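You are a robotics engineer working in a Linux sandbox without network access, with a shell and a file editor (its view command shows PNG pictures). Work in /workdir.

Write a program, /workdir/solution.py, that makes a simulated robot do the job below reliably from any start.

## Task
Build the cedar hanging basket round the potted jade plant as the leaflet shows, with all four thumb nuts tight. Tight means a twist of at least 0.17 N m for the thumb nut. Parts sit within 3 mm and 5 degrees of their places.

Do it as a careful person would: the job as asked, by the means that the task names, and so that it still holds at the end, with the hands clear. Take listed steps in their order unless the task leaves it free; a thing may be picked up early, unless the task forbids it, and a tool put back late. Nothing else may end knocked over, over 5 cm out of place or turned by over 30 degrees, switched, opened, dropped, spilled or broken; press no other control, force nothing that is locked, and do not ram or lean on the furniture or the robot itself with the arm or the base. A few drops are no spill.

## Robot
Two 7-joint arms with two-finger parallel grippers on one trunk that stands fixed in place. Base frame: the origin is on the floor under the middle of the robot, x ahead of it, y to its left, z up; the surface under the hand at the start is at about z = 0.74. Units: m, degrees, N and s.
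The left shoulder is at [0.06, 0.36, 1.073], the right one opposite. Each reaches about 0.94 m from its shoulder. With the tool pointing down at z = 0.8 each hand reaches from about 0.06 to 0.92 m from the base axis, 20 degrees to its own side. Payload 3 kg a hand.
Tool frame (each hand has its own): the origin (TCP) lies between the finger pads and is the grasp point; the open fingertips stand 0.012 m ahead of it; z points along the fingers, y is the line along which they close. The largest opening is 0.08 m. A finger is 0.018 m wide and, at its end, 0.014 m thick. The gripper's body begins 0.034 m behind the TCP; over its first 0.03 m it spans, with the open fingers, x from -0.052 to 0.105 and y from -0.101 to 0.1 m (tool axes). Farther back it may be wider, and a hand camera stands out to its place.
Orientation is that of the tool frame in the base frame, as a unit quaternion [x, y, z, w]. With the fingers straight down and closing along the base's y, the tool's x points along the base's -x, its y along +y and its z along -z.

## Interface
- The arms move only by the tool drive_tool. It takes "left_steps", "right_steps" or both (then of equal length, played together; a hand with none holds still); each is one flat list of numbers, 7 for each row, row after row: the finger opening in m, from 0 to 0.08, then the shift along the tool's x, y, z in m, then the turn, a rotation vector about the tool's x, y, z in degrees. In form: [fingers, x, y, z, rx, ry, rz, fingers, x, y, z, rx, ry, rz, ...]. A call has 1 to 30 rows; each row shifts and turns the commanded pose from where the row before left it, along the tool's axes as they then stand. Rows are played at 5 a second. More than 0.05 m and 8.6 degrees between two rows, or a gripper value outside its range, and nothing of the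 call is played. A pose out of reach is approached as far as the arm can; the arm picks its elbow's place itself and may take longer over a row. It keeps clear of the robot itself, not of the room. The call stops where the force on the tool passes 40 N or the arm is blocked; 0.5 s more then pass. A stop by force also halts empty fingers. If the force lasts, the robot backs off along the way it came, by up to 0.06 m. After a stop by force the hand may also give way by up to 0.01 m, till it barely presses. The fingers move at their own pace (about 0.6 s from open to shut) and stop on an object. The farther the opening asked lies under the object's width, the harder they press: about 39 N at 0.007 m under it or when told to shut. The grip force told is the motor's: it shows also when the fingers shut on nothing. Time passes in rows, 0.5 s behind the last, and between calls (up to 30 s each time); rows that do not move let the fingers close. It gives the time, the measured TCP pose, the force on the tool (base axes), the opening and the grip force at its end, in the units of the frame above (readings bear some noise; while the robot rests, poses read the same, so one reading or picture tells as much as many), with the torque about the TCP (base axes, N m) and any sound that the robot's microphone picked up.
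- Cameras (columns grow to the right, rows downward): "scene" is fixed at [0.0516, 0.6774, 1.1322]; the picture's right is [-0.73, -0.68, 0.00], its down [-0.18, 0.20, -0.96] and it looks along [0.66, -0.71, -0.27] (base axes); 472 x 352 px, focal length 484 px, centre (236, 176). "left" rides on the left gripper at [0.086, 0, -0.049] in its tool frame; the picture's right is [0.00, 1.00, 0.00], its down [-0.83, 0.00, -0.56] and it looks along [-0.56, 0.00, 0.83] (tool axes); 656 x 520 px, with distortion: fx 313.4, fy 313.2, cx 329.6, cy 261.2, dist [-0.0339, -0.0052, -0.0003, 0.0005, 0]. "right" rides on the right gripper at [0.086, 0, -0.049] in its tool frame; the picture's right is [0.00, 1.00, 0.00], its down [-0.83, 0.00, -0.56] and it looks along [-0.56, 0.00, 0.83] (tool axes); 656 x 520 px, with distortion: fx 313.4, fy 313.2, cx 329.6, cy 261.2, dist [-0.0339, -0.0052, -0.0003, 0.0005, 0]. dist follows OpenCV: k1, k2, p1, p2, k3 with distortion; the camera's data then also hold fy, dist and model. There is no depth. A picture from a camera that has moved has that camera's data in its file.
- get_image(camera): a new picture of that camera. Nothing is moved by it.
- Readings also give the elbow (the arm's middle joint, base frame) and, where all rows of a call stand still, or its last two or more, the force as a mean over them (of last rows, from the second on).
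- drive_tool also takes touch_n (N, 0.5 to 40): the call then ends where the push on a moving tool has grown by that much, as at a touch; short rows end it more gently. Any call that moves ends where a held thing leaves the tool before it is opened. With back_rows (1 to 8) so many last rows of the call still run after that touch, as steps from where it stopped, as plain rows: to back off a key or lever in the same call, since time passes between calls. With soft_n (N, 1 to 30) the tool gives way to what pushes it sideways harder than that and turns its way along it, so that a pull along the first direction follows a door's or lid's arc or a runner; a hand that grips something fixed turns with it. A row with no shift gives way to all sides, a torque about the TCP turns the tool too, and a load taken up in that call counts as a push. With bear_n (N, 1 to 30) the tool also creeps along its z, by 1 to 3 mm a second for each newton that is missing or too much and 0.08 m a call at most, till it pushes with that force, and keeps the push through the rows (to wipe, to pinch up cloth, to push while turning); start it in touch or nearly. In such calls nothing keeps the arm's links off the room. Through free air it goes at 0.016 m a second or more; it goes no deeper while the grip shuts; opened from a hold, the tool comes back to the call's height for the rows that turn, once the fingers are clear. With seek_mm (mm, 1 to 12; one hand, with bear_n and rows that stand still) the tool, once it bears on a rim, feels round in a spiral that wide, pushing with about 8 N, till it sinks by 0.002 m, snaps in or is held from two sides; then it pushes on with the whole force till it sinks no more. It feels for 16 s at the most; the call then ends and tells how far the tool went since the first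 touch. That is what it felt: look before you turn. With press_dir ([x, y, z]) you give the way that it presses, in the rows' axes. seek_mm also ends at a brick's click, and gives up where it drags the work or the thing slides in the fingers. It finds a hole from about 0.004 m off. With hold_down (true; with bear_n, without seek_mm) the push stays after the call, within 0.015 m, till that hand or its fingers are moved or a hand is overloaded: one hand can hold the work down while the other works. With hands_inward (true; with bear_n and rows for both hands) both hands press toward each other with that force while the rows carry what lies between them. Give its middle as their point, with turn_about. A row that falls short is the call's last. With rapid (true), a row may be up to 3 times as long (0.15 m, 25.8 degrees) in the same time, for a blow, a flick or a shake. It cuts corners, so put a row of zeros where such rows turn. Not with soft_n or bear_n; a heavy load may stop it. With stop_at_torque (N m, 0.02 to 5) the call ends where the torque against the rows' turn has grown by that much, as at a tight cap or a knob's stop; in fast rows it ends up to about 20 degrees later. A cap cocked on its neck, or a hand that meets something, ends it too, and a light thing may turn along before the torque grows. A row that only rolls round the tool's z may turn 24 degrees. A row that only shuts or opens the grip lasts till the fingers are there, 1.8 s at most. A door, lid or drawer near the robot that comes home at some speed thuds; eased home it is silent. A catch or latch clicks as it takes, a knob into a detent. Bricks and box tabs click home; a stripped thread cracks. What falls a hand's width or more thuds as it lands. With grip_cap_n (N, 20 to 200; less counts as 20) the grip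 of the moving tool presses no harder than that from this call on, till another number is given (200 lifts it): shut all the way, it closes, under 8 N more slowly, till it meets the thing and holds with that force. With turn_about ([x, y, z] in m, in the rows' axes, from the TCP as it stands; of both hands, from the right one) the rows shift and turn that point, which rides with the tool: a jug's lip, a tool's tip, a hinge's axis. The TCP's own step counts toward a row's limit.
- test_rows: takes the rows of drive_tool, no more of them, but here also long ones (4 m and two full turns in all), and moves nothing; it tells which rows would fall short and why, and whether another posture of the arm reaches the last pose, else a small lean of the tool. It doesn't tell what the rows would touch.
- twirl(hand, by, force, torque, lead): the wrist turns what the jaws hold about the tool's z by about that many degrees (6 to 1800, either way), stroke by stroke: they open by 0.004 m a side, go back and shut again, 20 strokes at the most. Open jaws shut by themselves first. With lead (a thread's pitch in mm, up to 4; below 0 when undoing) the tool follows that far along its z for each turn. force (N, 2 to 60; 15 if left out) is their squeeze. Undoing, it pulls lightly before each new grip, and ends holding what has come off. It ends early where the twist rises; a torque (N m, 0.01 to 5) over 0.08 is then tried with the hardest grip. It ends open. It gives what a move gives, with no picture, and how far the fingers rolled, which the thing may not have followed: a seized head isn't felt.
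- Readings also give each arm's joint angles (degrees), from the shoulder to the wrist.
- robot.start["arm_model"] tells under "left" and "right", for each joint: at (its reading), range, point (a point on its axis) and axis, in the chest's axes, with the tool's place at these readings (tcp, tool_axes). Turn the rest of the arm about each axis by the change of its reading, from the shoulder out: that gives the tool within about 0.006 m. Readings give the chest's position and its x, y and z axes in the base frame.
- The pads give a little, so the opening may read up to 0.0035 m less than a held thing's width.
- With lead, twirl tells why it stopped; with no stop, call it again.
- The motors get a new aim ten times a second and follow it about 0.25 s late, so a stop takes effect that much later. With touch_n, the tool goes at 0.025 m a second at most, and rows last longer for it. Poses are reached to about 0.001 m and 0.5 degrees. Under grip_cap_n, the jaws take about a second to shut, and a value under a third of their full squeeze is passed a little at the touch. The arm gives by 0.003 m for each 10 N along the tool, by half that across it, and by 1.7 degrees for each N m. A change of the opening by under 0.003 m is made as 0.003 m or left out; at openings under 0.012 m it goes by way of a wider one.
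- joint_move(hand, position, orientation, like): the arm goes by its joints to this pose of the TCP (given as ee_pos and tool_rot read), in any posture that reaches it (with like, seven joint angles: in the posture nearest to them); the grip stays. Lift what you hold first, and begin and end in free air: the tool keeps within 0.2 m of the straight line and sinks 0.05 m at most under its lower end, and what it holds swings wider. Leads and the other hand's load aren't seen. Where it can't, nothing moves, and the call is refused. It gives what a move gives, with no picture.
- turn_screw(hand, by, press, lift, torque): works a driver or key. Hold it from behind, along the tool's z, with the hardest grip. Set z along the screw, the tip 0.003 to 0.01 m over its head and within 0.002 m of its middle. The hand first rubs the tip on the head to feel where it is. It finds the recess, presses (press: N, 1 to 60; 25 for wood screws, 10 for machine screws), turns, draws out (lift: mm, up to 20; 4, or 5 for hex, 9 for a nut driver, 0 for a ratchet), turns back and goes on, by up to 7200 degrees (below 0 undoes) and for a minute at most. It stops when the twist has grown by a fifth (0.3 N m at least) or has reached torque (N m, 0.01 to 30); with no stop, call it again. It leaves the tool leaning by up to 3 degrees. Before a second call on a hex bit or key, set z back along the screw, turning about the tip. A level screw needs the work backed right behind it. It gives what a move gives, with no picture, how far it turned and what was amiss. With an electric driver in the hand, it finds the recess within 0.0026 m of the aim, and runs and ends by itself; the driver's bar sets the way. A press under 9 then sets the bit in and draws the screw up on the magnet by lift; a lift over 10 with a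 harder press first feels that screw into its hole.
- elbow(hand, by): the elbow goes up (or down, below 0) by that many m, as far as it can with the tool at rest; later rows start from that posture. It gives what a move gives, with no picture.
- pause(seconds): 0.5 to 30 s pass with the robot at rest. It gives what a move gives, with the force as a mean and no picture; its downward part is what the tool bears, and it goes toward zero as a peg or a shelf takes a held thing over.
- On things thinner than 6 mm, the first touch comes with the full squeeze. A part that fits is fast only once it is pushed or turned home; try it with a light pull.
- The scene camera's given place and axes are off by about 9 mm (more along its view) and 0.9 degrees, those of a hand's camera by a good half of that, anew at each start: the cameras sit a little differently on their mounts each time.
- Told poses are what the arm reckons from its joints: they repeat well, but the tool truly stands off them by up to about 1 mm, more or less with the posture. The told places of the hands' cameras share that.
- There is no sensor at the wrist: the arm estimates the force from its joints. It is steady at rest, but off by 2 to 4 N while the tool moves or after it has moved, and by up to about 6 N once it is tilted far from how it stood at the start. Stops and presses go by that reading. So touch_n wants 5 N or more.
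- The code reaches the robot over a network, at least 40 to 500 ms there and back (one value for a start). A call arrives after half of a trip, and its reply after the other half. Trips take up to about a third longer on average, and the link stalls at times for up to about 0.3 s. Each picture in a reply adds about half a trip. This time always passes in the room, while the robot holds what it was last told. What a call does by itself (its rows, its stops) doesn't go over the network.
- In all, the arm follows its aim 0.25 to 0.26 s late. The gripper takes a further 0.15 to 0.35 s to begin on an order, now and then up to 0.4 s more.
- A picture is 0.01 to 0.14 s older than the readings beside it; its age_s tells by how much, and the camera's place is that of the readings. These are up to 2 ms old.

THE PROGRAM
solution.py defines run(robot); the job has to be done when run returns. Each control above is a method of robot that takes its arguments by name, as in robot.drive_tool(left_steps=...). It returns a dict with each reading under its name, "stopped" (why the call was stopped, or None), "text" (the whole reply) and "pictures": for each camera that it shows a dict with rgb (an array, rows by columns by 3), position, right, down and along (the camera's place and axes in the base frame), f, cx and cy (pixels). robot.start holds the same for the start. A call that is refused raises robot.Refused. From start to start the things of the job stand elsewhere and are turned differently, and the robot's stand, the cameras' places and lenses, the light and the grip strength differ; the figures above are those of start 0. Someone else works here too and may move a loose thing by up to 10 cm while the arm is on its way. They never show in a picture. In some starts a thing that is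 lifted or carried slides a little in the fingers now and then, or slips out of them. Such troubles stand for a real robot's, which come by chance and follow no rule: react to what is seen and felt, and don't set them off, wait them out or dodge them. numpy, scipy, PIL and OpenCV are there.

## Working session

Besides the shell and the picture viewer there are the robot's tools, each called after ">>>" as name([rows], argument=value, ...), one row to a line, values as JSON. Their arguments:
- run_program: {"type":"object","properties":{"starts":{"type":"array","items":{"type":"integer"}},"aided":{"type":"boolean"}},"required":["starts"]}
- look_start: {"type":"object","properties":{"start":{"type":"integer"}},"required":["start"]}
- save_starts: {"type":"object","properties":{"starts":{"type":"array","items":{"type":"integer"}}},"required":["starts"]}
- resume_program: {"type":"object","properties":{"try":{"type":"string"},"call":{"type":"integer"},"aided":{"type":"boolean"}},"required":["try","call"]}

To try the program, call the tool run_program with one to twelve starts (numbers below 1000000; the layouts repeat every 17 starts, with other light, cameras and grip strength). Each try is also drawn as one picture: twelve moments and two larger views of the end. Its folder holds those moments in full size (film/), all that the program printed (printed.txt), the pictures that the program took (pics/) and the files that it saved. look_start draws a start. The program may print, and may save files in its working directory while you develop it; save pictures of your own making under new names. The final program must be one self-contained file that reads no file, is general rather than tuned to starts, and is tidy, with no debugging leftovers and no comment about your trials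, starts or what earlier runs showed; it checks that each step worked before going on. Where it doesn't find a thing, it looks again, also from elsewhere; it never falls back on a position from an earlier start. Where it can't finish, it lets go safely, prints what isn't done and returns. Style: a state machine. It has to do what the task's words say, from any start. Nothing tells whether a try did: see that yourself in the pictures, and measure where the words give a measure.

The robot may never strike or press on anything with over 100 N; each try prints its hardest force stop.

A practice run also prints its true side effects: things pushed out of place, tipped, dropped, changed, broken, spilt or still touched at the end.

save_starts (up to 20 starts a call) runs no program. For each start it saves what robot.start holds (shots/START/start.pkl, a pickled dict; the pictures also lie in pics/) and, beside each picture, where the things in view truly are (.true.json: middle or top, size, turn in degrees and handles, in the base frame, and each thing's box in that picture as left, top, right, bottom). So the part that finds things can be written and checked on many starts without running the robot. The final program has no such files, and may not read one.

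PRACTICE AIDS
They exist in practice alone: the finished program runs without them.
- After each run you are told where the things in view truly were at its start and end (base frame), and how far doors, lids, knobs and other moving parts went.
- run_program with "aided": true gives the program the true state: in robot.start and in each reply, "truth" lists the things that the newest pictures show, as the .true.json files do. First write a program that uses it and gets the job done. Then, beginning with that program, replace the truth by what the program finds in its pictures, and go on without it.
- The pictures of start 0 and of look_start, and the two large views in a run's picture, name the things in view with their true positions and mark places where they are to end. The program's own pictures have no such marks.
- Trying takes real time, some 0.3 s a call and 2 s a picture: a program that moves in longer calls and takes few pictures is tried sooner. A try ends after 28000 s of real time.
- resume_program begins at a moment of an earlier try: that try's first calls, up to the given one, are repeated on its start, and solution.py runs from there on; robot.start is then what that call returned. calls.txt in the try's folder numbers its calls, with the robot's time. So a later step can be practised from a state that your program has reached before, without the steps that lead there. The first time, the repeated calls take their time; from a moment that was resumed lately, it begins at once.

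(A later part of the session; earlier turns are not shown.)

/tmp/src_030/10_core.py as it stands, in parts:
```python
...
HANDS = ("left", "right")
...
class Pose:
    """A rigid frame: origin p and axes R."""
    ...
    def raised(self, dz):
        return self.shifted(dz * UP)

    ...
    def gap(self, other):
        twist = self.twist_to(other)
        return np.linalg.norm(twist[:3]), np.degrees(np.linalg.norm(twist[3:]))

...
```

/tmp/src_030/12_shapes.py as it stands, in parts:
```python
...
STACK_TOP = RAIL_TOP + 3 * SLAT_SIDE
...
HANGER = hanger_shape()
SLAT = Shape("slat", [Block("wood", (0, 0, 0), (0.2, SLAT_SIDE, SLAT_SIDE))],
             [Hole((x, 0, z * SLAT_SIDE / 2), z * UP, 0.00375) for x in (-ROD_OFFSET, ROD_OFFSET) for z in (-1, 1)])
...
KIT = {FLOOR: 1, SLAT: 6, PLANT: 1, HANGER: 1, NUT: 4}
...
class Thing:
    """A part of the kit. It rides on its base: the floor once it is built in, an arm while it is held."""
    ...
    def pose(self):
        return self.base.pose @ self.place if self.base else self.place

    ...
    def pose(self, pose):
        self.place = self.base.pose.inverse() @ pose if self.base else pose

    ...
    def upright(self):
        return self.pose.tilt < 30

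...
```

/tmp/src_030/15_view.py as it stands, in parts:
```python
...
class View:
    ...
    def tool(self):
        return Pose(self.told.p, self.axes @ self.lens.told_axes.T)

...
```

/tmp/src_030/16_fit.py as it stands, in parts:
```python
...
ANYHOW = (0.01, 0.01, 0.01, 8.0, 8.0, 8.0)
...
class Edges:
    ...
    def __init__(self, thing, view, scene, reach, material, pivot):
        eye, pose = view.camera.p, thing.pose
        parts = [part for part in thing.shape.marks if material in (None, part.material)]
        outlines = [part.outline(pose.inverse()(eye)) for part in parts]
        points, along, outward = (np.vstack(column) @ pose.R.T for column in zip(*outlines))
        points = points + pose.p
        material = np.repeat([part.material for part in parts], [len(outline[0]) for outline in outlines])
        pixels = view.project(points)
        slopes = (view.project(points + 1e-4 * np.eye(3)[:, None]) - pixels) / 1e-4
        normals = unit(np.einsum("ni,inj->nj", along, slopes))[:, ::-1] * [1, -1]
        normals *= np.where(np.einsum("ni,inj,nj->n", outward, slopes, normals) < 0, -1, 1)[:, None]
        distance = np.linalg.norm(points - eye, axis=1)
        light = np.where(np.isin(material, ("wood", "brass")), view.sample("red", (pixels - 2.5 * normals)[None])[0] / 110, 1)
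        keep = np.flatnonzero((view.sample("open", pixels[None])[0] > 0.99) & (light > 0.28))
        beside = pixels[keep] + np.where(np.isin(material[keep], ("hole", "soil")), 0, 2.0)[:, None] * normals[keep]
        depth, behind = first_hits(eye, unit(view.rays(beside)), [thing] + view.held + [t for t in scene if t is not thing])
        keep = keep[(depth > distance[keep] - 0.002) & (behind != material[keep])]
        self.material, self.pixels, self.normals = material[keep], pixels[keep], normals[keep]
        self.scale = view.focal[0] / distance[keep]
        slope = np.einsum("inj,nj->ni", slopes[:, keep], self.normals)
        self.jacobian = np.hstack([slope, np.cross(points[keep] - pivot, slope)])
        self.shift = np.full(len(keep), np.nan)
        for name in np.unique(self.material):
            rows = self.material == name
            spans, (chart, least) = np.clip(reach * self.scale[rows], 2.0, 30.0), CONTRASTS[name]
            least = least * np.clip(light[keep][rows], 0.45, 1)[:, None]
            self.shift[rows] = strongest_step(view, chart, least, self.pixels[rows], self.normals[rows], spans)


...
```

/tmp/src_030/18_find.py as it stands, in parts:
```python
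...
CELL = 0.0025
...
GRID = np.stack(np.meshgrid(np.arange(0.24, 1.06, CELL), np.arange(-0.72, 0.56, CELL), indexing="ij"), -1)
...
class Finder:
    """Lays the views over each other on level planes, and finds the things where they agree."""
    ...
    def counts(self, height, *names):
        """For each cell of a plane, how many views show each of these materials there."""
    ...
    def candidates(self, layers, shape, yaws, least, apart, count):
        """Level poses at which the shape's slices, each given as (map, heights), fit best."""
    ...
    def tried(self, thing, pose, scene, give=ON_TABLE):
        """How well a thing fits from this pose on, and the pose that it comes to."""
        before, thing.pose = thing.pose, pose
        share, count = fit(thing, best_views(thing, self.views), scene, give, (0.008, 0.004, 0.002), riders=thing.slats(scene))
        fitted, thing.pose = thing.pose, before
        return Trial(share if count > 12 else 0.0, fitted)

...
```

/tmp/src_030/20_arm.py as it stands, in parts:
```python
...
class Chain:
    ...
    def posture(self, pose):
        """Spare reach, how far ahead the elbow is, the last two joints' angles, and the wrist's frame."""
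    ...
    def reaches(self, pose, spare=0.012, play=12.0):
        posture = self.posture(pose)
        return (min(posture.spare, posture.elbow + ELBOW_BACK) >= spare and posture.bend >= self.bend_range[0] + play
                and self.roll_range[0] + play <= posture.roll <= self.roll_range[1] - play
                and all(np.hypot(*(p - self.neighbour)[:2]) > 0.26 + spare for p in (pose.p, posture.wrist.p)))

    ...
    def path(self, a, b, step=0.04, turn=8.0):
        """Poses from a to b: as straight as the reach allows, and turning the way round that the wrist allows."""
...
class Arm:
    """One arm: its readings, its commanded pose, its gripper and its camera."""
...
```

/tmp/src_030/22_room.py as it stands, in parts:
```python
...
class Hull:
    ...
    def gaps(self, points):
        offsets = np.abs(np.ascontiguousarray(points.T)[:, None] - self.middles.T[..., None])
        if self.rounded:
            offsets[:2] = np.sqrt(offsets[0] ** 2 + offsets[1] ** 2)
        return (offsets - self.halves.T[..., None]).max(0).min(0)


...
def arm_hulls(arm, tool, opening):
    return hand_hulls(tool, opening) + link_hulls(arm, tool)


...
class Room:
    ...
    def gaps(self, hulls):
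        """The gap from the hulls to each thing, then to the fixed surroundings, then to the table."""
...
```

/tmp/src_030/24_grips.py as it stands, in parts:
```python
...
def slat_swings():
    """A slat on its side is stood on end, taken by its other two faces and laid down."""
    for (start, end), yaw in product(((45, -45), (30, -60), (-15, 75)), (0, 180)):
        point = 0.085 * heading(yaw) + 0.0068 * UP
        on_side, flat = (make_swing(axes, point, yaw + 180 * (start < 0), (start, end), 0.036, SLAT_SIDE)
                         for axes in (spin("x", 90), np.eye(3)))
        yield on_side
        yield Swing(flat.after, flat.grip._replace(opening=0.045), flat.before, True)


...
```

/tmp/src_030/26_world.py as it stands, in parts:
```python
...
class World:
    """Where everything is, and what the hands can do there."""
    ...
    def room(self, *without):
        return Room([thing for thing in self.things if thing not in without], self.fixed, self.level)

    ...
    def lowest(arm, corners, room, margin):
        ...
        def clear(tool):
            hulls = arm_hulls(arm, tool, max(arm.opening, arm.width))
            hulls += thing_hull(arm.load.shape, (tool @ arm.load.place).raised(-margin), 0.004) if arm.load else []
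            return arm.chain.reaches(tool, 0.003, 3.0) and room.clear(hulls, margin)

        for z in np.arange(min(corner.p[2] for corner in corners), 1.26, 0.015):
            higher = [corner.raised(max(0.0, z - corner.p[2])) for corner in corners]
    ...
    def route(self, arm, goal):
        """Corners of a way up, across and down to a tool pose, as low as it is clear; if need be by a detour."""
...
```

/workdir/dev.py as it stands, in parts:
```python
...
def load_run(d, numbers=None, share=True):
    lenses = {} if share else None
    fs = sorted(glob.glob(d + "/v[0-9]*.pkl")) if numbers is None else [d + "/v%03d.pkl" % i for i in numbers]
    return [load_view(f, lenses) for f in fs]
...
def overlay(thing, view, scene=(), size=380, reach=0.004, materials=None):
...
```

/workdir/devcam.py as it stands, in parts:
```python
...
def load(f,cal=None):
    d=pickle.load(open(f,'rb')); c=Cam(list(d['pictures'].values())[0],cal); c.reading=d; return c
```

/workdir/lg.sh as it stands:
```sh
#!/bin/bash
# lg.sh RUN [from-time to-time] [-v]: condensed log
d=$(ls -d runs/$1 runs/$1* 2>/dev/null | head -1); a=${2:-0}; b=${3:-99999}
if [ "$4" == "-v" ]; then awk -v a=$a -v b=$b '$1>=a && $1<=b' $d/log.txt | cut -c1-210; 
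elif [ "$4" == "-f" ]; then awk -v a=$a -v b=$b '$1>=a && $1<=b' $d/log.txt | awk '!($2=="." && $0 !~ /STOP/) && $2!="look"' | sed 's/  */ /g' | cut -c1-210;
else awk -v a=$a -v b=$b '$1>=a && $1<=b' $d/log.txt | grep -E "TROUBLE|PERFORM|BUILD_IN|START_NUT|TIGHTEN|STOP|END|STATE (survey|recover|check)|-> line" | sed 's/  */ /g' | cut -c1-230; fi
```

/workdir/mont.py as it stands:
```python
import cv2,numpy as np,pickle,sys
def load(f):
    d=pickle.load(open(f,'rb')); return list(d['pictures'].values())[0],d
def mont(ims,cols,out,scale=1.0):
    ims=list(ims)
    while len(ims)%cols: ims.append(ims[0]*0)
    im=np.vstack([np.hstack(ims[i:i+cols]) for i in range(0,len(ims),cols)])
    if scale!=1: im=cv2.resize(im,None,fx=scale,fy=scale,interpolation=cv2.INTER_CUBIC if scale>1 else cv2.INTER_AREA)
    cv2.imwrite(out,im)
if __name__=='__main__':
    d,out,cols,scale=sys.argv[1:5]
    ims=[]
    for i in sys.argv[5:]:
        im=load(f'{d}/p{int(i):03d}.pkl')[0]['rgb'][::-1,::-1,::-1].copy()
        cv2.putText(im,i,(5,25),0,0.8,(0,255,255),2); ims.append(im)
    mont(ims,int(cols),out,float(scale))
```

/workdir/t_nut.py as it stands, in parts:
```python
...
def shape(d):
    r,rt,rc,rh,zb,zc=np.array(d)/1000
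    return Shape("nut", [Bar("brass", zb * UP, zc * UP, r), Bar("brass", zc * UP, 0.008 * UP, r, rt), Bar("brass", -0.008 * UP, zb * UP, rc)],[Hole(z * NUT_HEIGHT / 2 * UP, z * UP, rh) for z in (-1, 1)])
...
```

View /workdir/v/m.png

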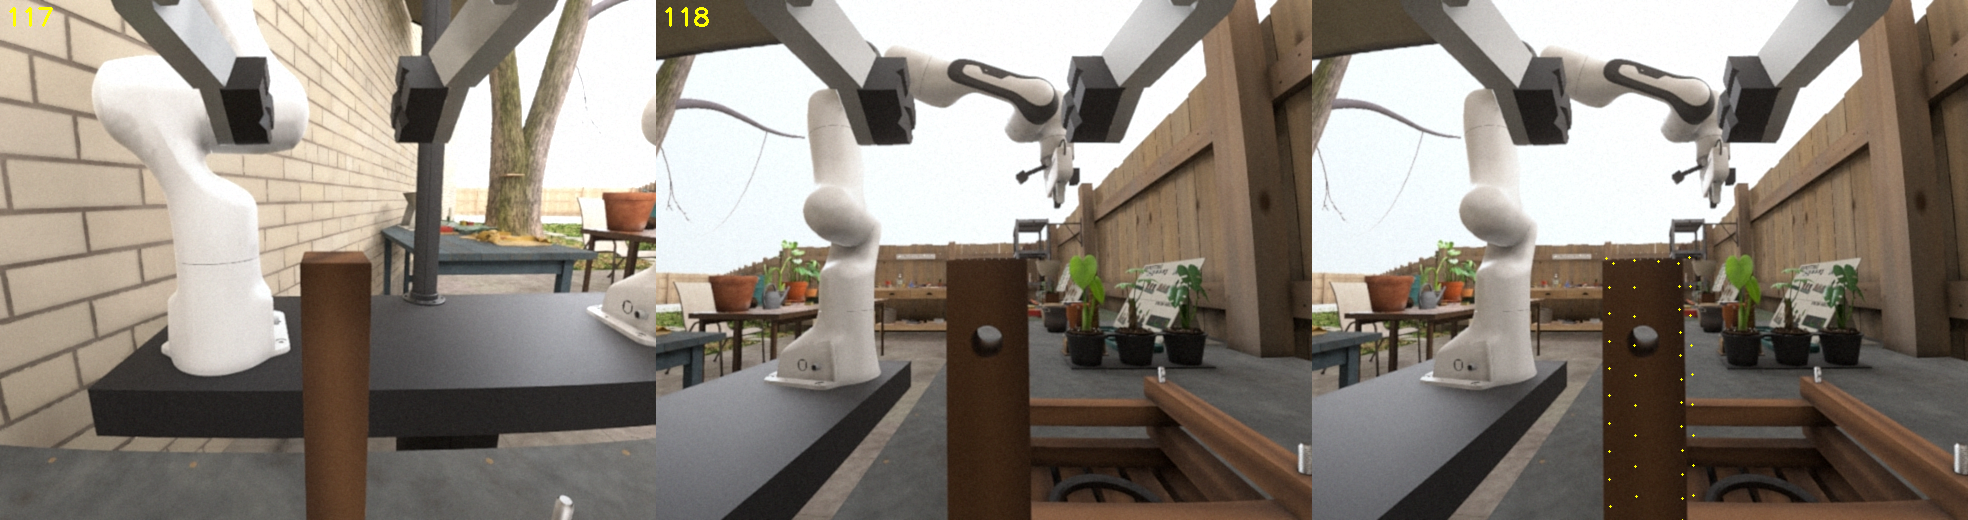

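```bash
cd /workdir; ./lg.sh 030_start3 604 612.1 -v | grep -v "fit slat \[\]" | sed 's/  */ /g; s/ q \[.*el [-0-9.]*//' | cut -c1-150 | head -24; python3 - <<'E'
import sys; sys.path.insert(0,'/workdir')
from dev import *
V=load_run("runs/030_start3",[117,118]); ims=[]
for v in V:
    s=[t for t in v.world if t.shape is SLAT and t.loose][0]; v.held=[]
    ims.append(overlay(s,v,v.world,500,0.008))
v=load_run("runs/029_start0",[172])[0]; s=[t for t in v.world if t.shape is SLAT and t.loose and t.pose.p[2]>0.8][0]; ims.append(overlay(s,v,v.world,500,0.008))
mont(ims,3,"v/m.png")
E
```

```text
 604.4 . 318 r [ 0.3964 -0.2099 0.9252] yaw -179.6 tilt 44.6 F [0. 1.1 2.2] Tz 0.24 w 0.0198 g32 STOP stopped in row 5 (right hand): the force on the 
 606.4 . 319 r [ 0.3965 -0.2098 0.9448] yaw -179.6 tilt 44.5 F [-0.8 -0.5 -1.8] Tz -0.09 w 0.0358 g0 
 607.9 . 320 r [ 0.3963 -0.2101 0.9853] yaw -179.6 tilt 44.6 F [0.6 0.8 0.4] Tz -0.03 w 0.0358 g0 
 607.9 look 117 right
 607.9 fit slat [117] 0.77/35 by [ 2.2 -0.7 0. ] [0. 0. 3.8] ERR [ 0.9 -1.7 -0.1] yaw 35.3 tilt 90.0/90
 607.9 fit slat [117] 0.00/54 by [0. 0. 0.] [0. 0. 0.] ERR [-83.1 -51.2 -90.1] yaw 31.5 tilt 0.0/90
 607.9 fit slat [117] 0.00/51 by [0. 0. 0.] [0. 0. 0.] ERR [-72.9 -44.9 -90.1] yaw 31.5 tilt 0.0/90
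 607.9 fit slat [117] 0.00/50 by [-6. -2.8 0. ] [ 0. 0. -0.4] ERR [-68.6 -41.4 -90.1] yaw 31.1 tilt 0.0/90
 607.9 fit slat [117] 0.00/44 by [0. 0. 0.] [0. 0. 0.] ERR [-52.4 -32.4 -90.1] yaw 31.5 tilt 0.0/90
 607.9 fit slat [117] 0.00/41 by [0. 0. 0.] [0. 0. 0.] ERR [-42.2 -26.1 -90.1] yaw 31.5 tilt 0.0/90
 607.9 fit slat [117] 0.00/37 by [0. 0. 0.] [0. 0. 0.] ERR [-32. -19.8 -90.1] yaw 31.5 tilt 0.0/90
 607.9 fit slat [117] 0.00/34 by [0. 0. 0.] [0. 0. 0.] ERR [-21.7 -13.5 -90.1] yaw 31.5 tilt 0.0/90
 607.9 fit slat [117] 0.00/38 by [0. 0. 0.] [0. 0. 0.] ERR [-83.1 -51.2 -90.1] yaw 31.5 tilt 90.0/90
 607.9 fit slat [117] 0.00/35 by [0. 0. 0.] [0. 0. 0.] ERR [-72.9 -44.9 -90.1] yaw 31.5 tilt 90.0/90
 607.9 fit slat [117] 0.00/31 by [0. 0. 0.] [0. 0. 0.] ERR [-62.7 -38.6 -90.1] yaw 31.5 tilt 90.0/90
 607.9 fit slat [117] 0.00/28 by [0. 0. 0.] [0. 0. 0.] ERR [-52.4 -32.4 -90.1] yaw 31.5 tilt 90.0/90
 607.9 fit slat [117] 0.00/25 by [0. 0. 0.] [0. 0. 0.] ERR [-42.2 -26.1 -90.1] yaw 31.5 tilt 90.0/90
 607.9 fit slat [117] 0.00/21 by [0. 0. 0.] [0. 0. 0.] ERR [-32. -19.8 -90.1] yaw 31.5 tilt 90.0/90
 607.9 fit slat [117] 0.00/18 by [0. 0. 0.] [0. 0. 0.] ERR [-21.7 -13.5 -90.1] yaw 31.5 tilt 90.0/90
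 607.9 fit slat [117] 0.00/14 by [0. 0. 0.] [0. 0. 0.] ERR [-11.5 -7.3 -90.1] yaw 31.5 tilt 90.0/90
 607.9 STATE upright call 321
 607.9 PERFORM right CARRY slat [ 0.3919 -0.2107 0.8399] yaw 35 -> [ 0.6 -0.21 0.7499] yaw 180 open 0.045
 612.1 . 322 r [ 0.3927 -0.2171 0.9848] yaw 94.1 tilt 59.8 F [-0.8 -0.9 -0.1] Tz -0.21 w 0.0449 g0 
 612.1 look 118 right
```

View /workdir/v/m.png

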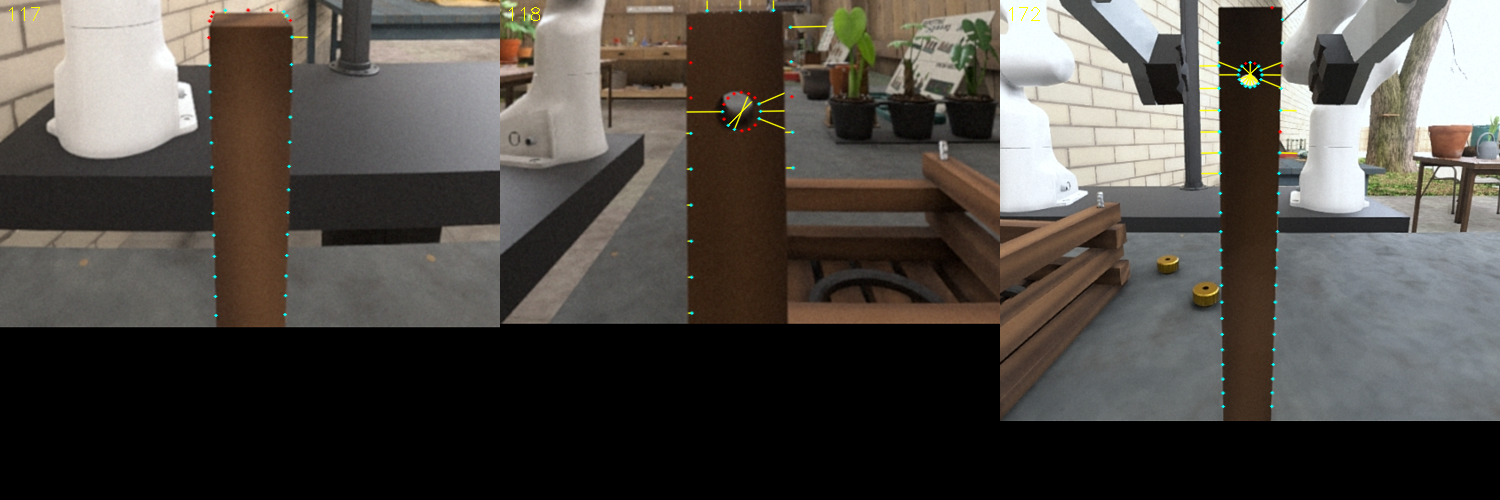

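```bash
cd /workdir; python3 - <<'E'
import sys; sys.path.insert(0,'/tmp'); from ed import sub
sub('src/16_fit.py','''        parts = [part for part in thing.shape.marks if material in (None, part.material)]
''','''        on_end = thing.shape is SLAT and abs(pose.R[2, 0]) > 0.9      # then the light shines through its holes
        parts = [part for part in (thing.shape.solids if on_end else thing.shape.marks) if material in (None, part.material)]
''')
sub('src/24_grips.py','((45, -45), (30, -60), (-15, 75))','((45, -45), (-15, 75), (30, -60))')
E
cat > devw.py <<'E'
from dev import *
SH={s.name:s for s in KIT}
def restore(path):
    d=pickle.load(open(path,"rb"))
    class R: start=d["start"]
    arms=[Arm(R,h) for h in HANDS]
    for a,(p,R_,o,mp,mR,ta,b) in zip(arms,d["arms"]): a.aim=a.pose=Pose(p,R_); a.opening=a.width=o
    things=[Thing(SH[n],Pose(p,R_)) for n,p,R_,_,_ in d["things"]]
    W=World(arms,d["level"],things,np.unpackbits(d["free"])[:GRID[...,0].size].reshape(GRID.shape[:2])>0,d["fixed"].astype(float))
    for t,x in zip(things,d["things"]): t.base=W.floor if x[3] else None
    return W
E
python3 - <<'E'
import sys; sys.path.insert(0,'/workdir')
from devw import *
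W=restore("runs/030_start3/s0325.pkl"); a=W.arms[1]; room=W.room()
for t in [a.pose]+a.chain.path(a.pose,a.parking)[:12]:
    p=a.chain.posture(t); print(t.p,"%.0f %.0f"%(t.yaw,t.tilt),"spare %.3f elbow %.3f bend %.0f roll %.0f"%p[:4],a.chain.reaches(t,0.003,3),room.gaps(arm_hulls(a,t,0.05)).min())
print(a.chain.bend_range,a.chain.roll_range)
v=load_run("runs/030_start3",[118])[0]; s=[t for t in v.world if t.shape is SLAT and t.loose][0]; print(Finder([v],0.74).tried(s,s.pose,v.world),s.pose.p)
E
grep -n "STATE survey" runs/030_start4/log.txt | tail -2; awk '/STATE survey/{n=0} /look/{if(n++==0)print}' runs/030_start4/log.txt | tail -2; grep -B1 -A1 "FORCED" runs/030_start4/log.txt | tail -3 | cut -c1-120
```

```text
[ 0.3925 -0.2177  1.0448] -86 120 spare 0.105 elbow -0.064 bend 75 roll -132 False 0.03
[ 0.403  -0.2379  1.0516] -93 124 spare 0.100 elbow -0.085 bend 70 roll -127 False 0.03
[ 0.4136 -0.258   1.0584] -99 129 spare 0.098 elbow -0.101 bend 64 roll -121 False 0.03
[ 0.4241 -0.2782  1.0652] -106 133 spare 0.098 elbow -0.112 bend 59 roll -114 False 0.03
[ 0.4346 -0.2984  1.072 ] -113 137 spare 0.101 elbow -0.119 bend 55 roll -106 False 0.03
[ 0.4452 -0.3185  1.0788] -120 142 spare 0.106 elbow -0.120 bend 51 roll -97 False 0.03
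[ 0.4557 -0.3387  1.0856] -126 146 spare 0.113 elbow -0.118 bend 48 roll -88 False 0.03
[ 0.4663 -0.3589  1.0924] -133 150 spare 0.124 elbow -0.112 bend 46 roll -77 False 0.03
[ 0.4768 -0.379   1.0992] -140 154 spare 0.138 elbow -0.102 bend 46 roll -66 False 0.03
[ 0.4873 -0.3992  1.106 ] -146 159 spare 0.156 elbow -0.089 bend 48 roll -56 False 0.03
[ 0.4979 -0.4193  1.1128] -153 163 spare 0.178 elbow -0.072 bend 50 roll -46 False 0.03
[ 0.5084 -0.4395  1.1196] -160 167 spare 0.204 elbow -0.053 bend 54 roll -37 False 0.03
[ 0.5189 -0.4597  1.1264] -167 171 spare 0.232 elbow -0.030 bend 59 roll -29 True 0.03
[-33. 179.] [-209.  119.]
Trial(share=np.float64(0.5625), pose=<dev.Pose object at 0x7fbb9342b410>) [ 0.3919 -0.2107  0.8399]
773:  777.5 STATE survey call 416
832:  851.9 STATE survey call 459
  785.1   look 160 left
  872.0   look 178 left
  773.1     . 413 r [ 0.5497 -0.1155  1.1729] yaw 90.3 tilt 23.7 F [ 0.8 -1.9  1.4] Tz 0.10 w 0.0 g35 q [ 51   5 -18  97
  773.1 TROUBLE the right hand was stopped: FORCED drop | hanger:2356 build:2346 build_in:2102 <genexpr>:2102 enter:2075
  773.1 STATE recover call 413
```

```bash
cd /workdir; python3 - <<'E'
import sys; sys.path.insert(0,'/tmp'); from ed import sub
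f='src/26_world.py'
sub(f,'''            return arm.chain.reaches(tool, 0.003, 3.0) and room.clear(hulls, margin)

''','''            return (arm.chain.reaches(tool, 0.003, 3.0) or cramped and tool.gap(arm.pose)[0] < 0.08) and room.clear(hulls, margin)

        cramped = not arm.chain.reaches(arm.pose, 0.003, 3.0)
''')
E
python3 - <<'E'
import sys; sys.path.insert(0,'/workdir')
from devw import *
W=restore("runs/030_start3/s0325.pkl"); a=W.arms[1]
print([(c.p,round(c.yaw)) for c in W.route(a,a.parking)])
V=load_run("runs/030_start4",range(160,178)); W=V[0].world; F=Finder(V,W[0].pose.p[2])
for v in V: v.held=[]
h=[t for t in W if t.shape is HANGER][0]; print(h.pose.p,h.pose.yaw); scene=[t for t in W if t is not h]
layers=[]
for z in (0.002,0.025,0.05):
    hits,seen=F.counts(STACK_TOP+z,"wire","open"); layers.append((hits/(seen+1.5),(z-0.006,z+0.006)))
for p in F.candidates(layers,HANGER,np.arange(0,90,2.0),0.01,0.02,5):
    t=F.tried(h,p.raised(STACK_TOP),scene,ANYHOW); print(p.p,p.yaw,"->",t.share,t.pose.p,t.pose.yaw,t.pose.tilt)
ims=[upright(V[i]) for i in (1,4,12)]
c=np.rint((W[0].pose.p[:2]-GRID[0,0])/CELL).astype(int)
for z in (STACK_TOP+0.17,STACK_TOP+0.19,STACK_TOP+0.21):
    wood,seen=F.counts(z,"wood","open"); m=(wood/(seen+0.5))[c[0]-76:c[0]+76,c[1]-96:c[1]+96][::-1,::-1]
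    ims.append(cv2.resize(cv2.cvtColor(np.clip(m*255,0,255).astype(np.uint8),cv2.COLOR_GRAY2BGR),(656,520)))
mont([cv2.resize(i,(500,396)) for i in ims],3,"v/m.png")
E
```

```text
[(array([ 0.3925, -0.2177,  1.0448]), -86), (array([ 0.56, -0.2 ,  1.1 ]), -86), (array([ 0.54, -0.5 ,  1.14]), 180), (array([ 0.54, -0.5 ,  1.14]), 180)]
[ 0.5492 -0.1187  0.9394] 89.98439216271215
[1.     0.1825 0.7403] 78.0 -> 0.13976499690785404 [0.9989 0.1837 0.831 ] 80.6500212414326 1.660792508667756
[0.93   0.075  0.7403] 38.0 -> 0.14617414248021107 [0.9255 0.0742 0.8351] 39.0117302775198 1.4263015746858279
[0.9    0.0875 0.7403] 8.0 -> 0.13864906043676994 [0.8987 0.0877 0.8307] 6.41652866054127 0.7538694190945969
[0.9925 0.0975 0.7403] 2.0 -> 0.1646586345381526 [0.9951 0.0969 0.8317] 3.4560529447084267 1.0769801573460158
[ 0.56   -0.145   0.7403] 0.0 -> 0.6085761407366685 [ 0.5559 -0.1443  0.8319] 1.2898552506889076 0.1452418455208052
```

View /workdir/v/m.png

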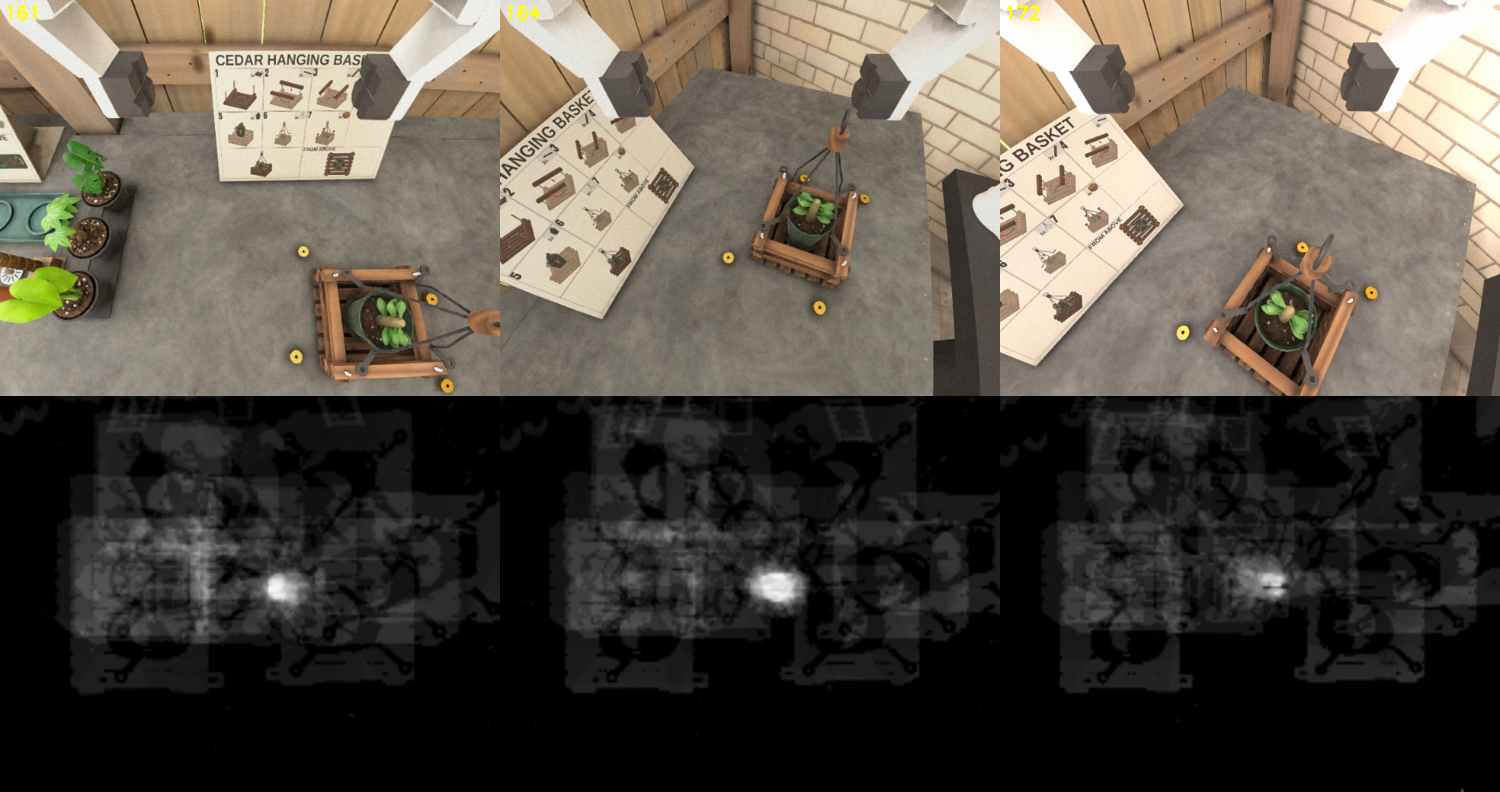

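```bash
cd /workdir; wc -l src/*.py; cat src/40_job.py
```

```text
   115 src/10_core.py
   253 src/12_shapes.py
   131 src/15_view.py
   106 src/16_fit.py
   109 src/17_calib.py
   257 src/18_find.py
   167 src/20_arm.py
    95 src/22_room.py
   123 src/24_grips.py
   508 src/26_world.py
   366 src/30_skills.py
   173 src/40_job.py
    28 src/x_arm0.py
    30 src/x_drop.py
    15 src/x_e1.py
    50 src/x_e2.py
    13 src/x_e3.py
    33 src/x_e4.py
    33 src/x_exp.py
   111 src/x_log.py
     1 src/x_opt.py
    10 src/x_util.py
  2727 total


# ---------------------------------------------------------------- the job

# Where each hand looks from to take stock: x, y, z, yaw and pitch of the tool.
SURVEY = {"left": [(0.48, 0.16, 1.05, 0, 25), (0.62, 0.15, 1.06, 0, 10), (0.58, 0.10, 1.03, 55, 0), (0.58, 0.10, 1.03, 0, -5),
                   (0.58, 0.10, 1.03, -70, 0), (0.60, 0.10, 1.03, -130, 10), (0.68, 0.10, 1.03, -185, 0),
                   (0.74, 0.12, 1.08, -180, 25)],
          "right": [(0.50, -0.32, 1.05, 0, 25), (0.62, -0.42, 1.08, 0, 10), (0.66, -0.52, 1.08, 50, 10),
                    (0.72, -0.25, 1.08, -55, 10), (0.58, -0.08, 1.03, -55, 0), (0.58, -0.08, 1.03, 0, -5),
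                    (0.58, -0.04, 1.03, 70, 0), (0.60, -0.04, 1.03, 130, 10), (0.68, -0.04, 1.03, 185, 0),
                    (0.74, -0.32, 1.08, 170, 25)]}
NOMINAL_LEVEL = 0.74
MOST_TROUBLES = 25
MOST_SEARCHES = 5
MOST_STEPS = 200


class State(Enum):
    SURVEY = "find the parts"
    UPRIGHT = "turn fallen parts the right way up"
    SITE = "bring the basket's floor within reach"
    SLATS = "stack the slats"
    PLANT = "set the plant in the ring"
    HANGER = "put the hanger on the rods"
    NUTS = "put the nuts on and tighten them"
    CHECK = "check the basket"
    RECOVER = "free the hands"
    STOP = "stand clear"
    DONE = "done"


class Job:
    """The state machine. Each state is a method of its name that returns the next state."""

    def __init__(self, robot):
        self.robot = robot
        self.arms = [Arm(robot, name) for name in HANDS]
        self.world = self.hands = None
        self.troubles, self.searches, self.astray = 0, 0, []

    def run(self, state=State.SURVEY):
        steps = 0
        while state is not State.DONE:
            steps += 1
            state = State.STOP if steps > MOST_STEPS else state
            try:
                state = getattr(self, state.name.lower())()
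            except (Trouble, self.robot.Refused) as trouble:
                print("Trouble (%s): %s" % (state.value, trouble))
                self.troubles += 1
                if state is State.STOP or self.troubles >= MOST_TROUBLES or self.searches >= MOST_SEARCHES:
                    state = State.DONE if state is State.STOP else State.STOP
                else:
                    state = State.UPRIGHT if isinstance(trouble, Surprise) else State.RECOVER

    def look_round(self, arm):
        """One hand's views of the table; after each trouble from slightly other places."""
        lift = max([thing.cloud[:, 2].max() - 0.99 for thing in self.world.things] + [0.0]) if self.world else 0.0
        aside = min(0.015 * self.troubles, 0.04) * heading(137.5 * self.troubles)
        poses = [arm.chain.within(Pose(aside + (x, y, z + lift), tool_axes(yaw, pitch))) for x, y, z, yaw, pitch in SURVEY[arm.name]]
        views = []
        arm.opening = OPEN
        for pose in poses:
            if self.world:
                self.hands.travel(arm, pose)
            else:
                arm.go(pose)
            views.append(arm.look())
        return views

    def survey(self):
        views, levels = [], []
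        for arm, other in zip(self.arms, self.arms[::-1]):
            if not self.world:
                other.go(Pose(at_height(other.pose.p, 1.12), other.pose.R), other.parking)
                arm.go(Pose(at_height(arm.pose.p, 1.08), arm.pose.R))
            own = self.look_round(arm)
            levels.append(self.world.level if self.world else calibrate(arm.lens, own, NOMINAL_LEVEL))
            views += own
        if None in levels:
            raise Trouble("the cameras could not be calibrated")
        finder = Finder(views, float(np.mean(levels)))
        things = finder.kit(self.world.things if self.world else [])
        missing = [shape.name for shape in KIT if lacking(shape, things)]
        self.searches = self.searches + 1 if missing else 0
        if missing:
            raise Trouble("not found: " + ", ".join(missing))
        if self.world:
            self.world.things = things
            for thing in sorted(things, key=lambda thing: thing.pose.p[2]):
                if thing.loose:
                    self.world.settle(thing)
        else:
            self.world = World(self.arms, finder.level, things, *finder.surroundings(things))
            self.hands = Hands(self.world)
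        return State.UPRIGHT

    def upright(self):
        fallen = list(filter(self.world.perched, self.world.things)) or [thing for thing in self.world.things if not thing.upright]
        if not fallen:
            return State.SITE
        self.hands.perform(self.world.toward_upright(fallen[0]))
        return State.UPRIGHT

    def site(self):
        move = self.world.toward_site()
        if move is None:
            return State.SLATS
        self.hands.perform(move)
        return State.SITE

    def build(self, shape, state, following):
        """One move toward building in all parts of a kind."""
        if not self.world.loose(shape):
            return following
        move, direct = self.world.toward(self.world.loose(shape), self.world.seat_goals(shape))
        (self.hands.build_in if direct else self.hands.perform)(move)
        return state

    def slats(self):
        return self.build(SLAT, State.SLATS, State.PLANT)

    def plant(self):
        return self.build(PLANT, State.PLANT, State.HANGER)

    def hanger(self):
        return self.build(HANGER, State.HANGER, State.NUTS)

    def nuts(self):
        world = self.world
        slack = [nut for nut in world.built(NUT) if nut not in world.tight]
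        if slack:
            self.hands.tighten(slack[0])
        elif world.loose(NUT):
            move, direct = world.toward(world.loose(NUT), world.nut_goals(*world.next_rod()))
            (self.hands.start_nut if direct else self.hands.perform)(move)
        else:
            return State.CHECK
        return State.NUTS

    def check(self):
        world = self.world
        views = [self.hands.overview(arm) for arm in self.arms]
        self.hands.locate(world.floor, views, KNOWN)
        self.astray = [part for part in world.built() if not world.stays(part, views)]
        return State.STOP

    def recover(self):
        for arm in self.arms if self.world else []:
            self.hands.free(arm)
        return State.SURVEY

    def stop(self):
        for lack in self.lacks():
            print("Not done:", lack)
        for arm in self.arms if self.world else []:
            if arm.load or arm.opening == 0:
                self.hands.free(arm)
            self.hands.park(arm)
        return State.DONE

    def lacks(self):
        if not self.world:
            return ["the parts were not found, so nothing is built"]
        counts = [(len(self.world.loose(shape)), shape.name, "not built in") for shape in SEATS]
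        counts.append((KIT[NUT] - len(self.world.tight), NUT.name, "not tight"))
        counts += [(1, part.shape.name, "not seen in its place") for part in self.astray]
        return ["%d x %s %s" % count for count in counts if count[0]]


def run(robot):
    Job(robot).run()
```

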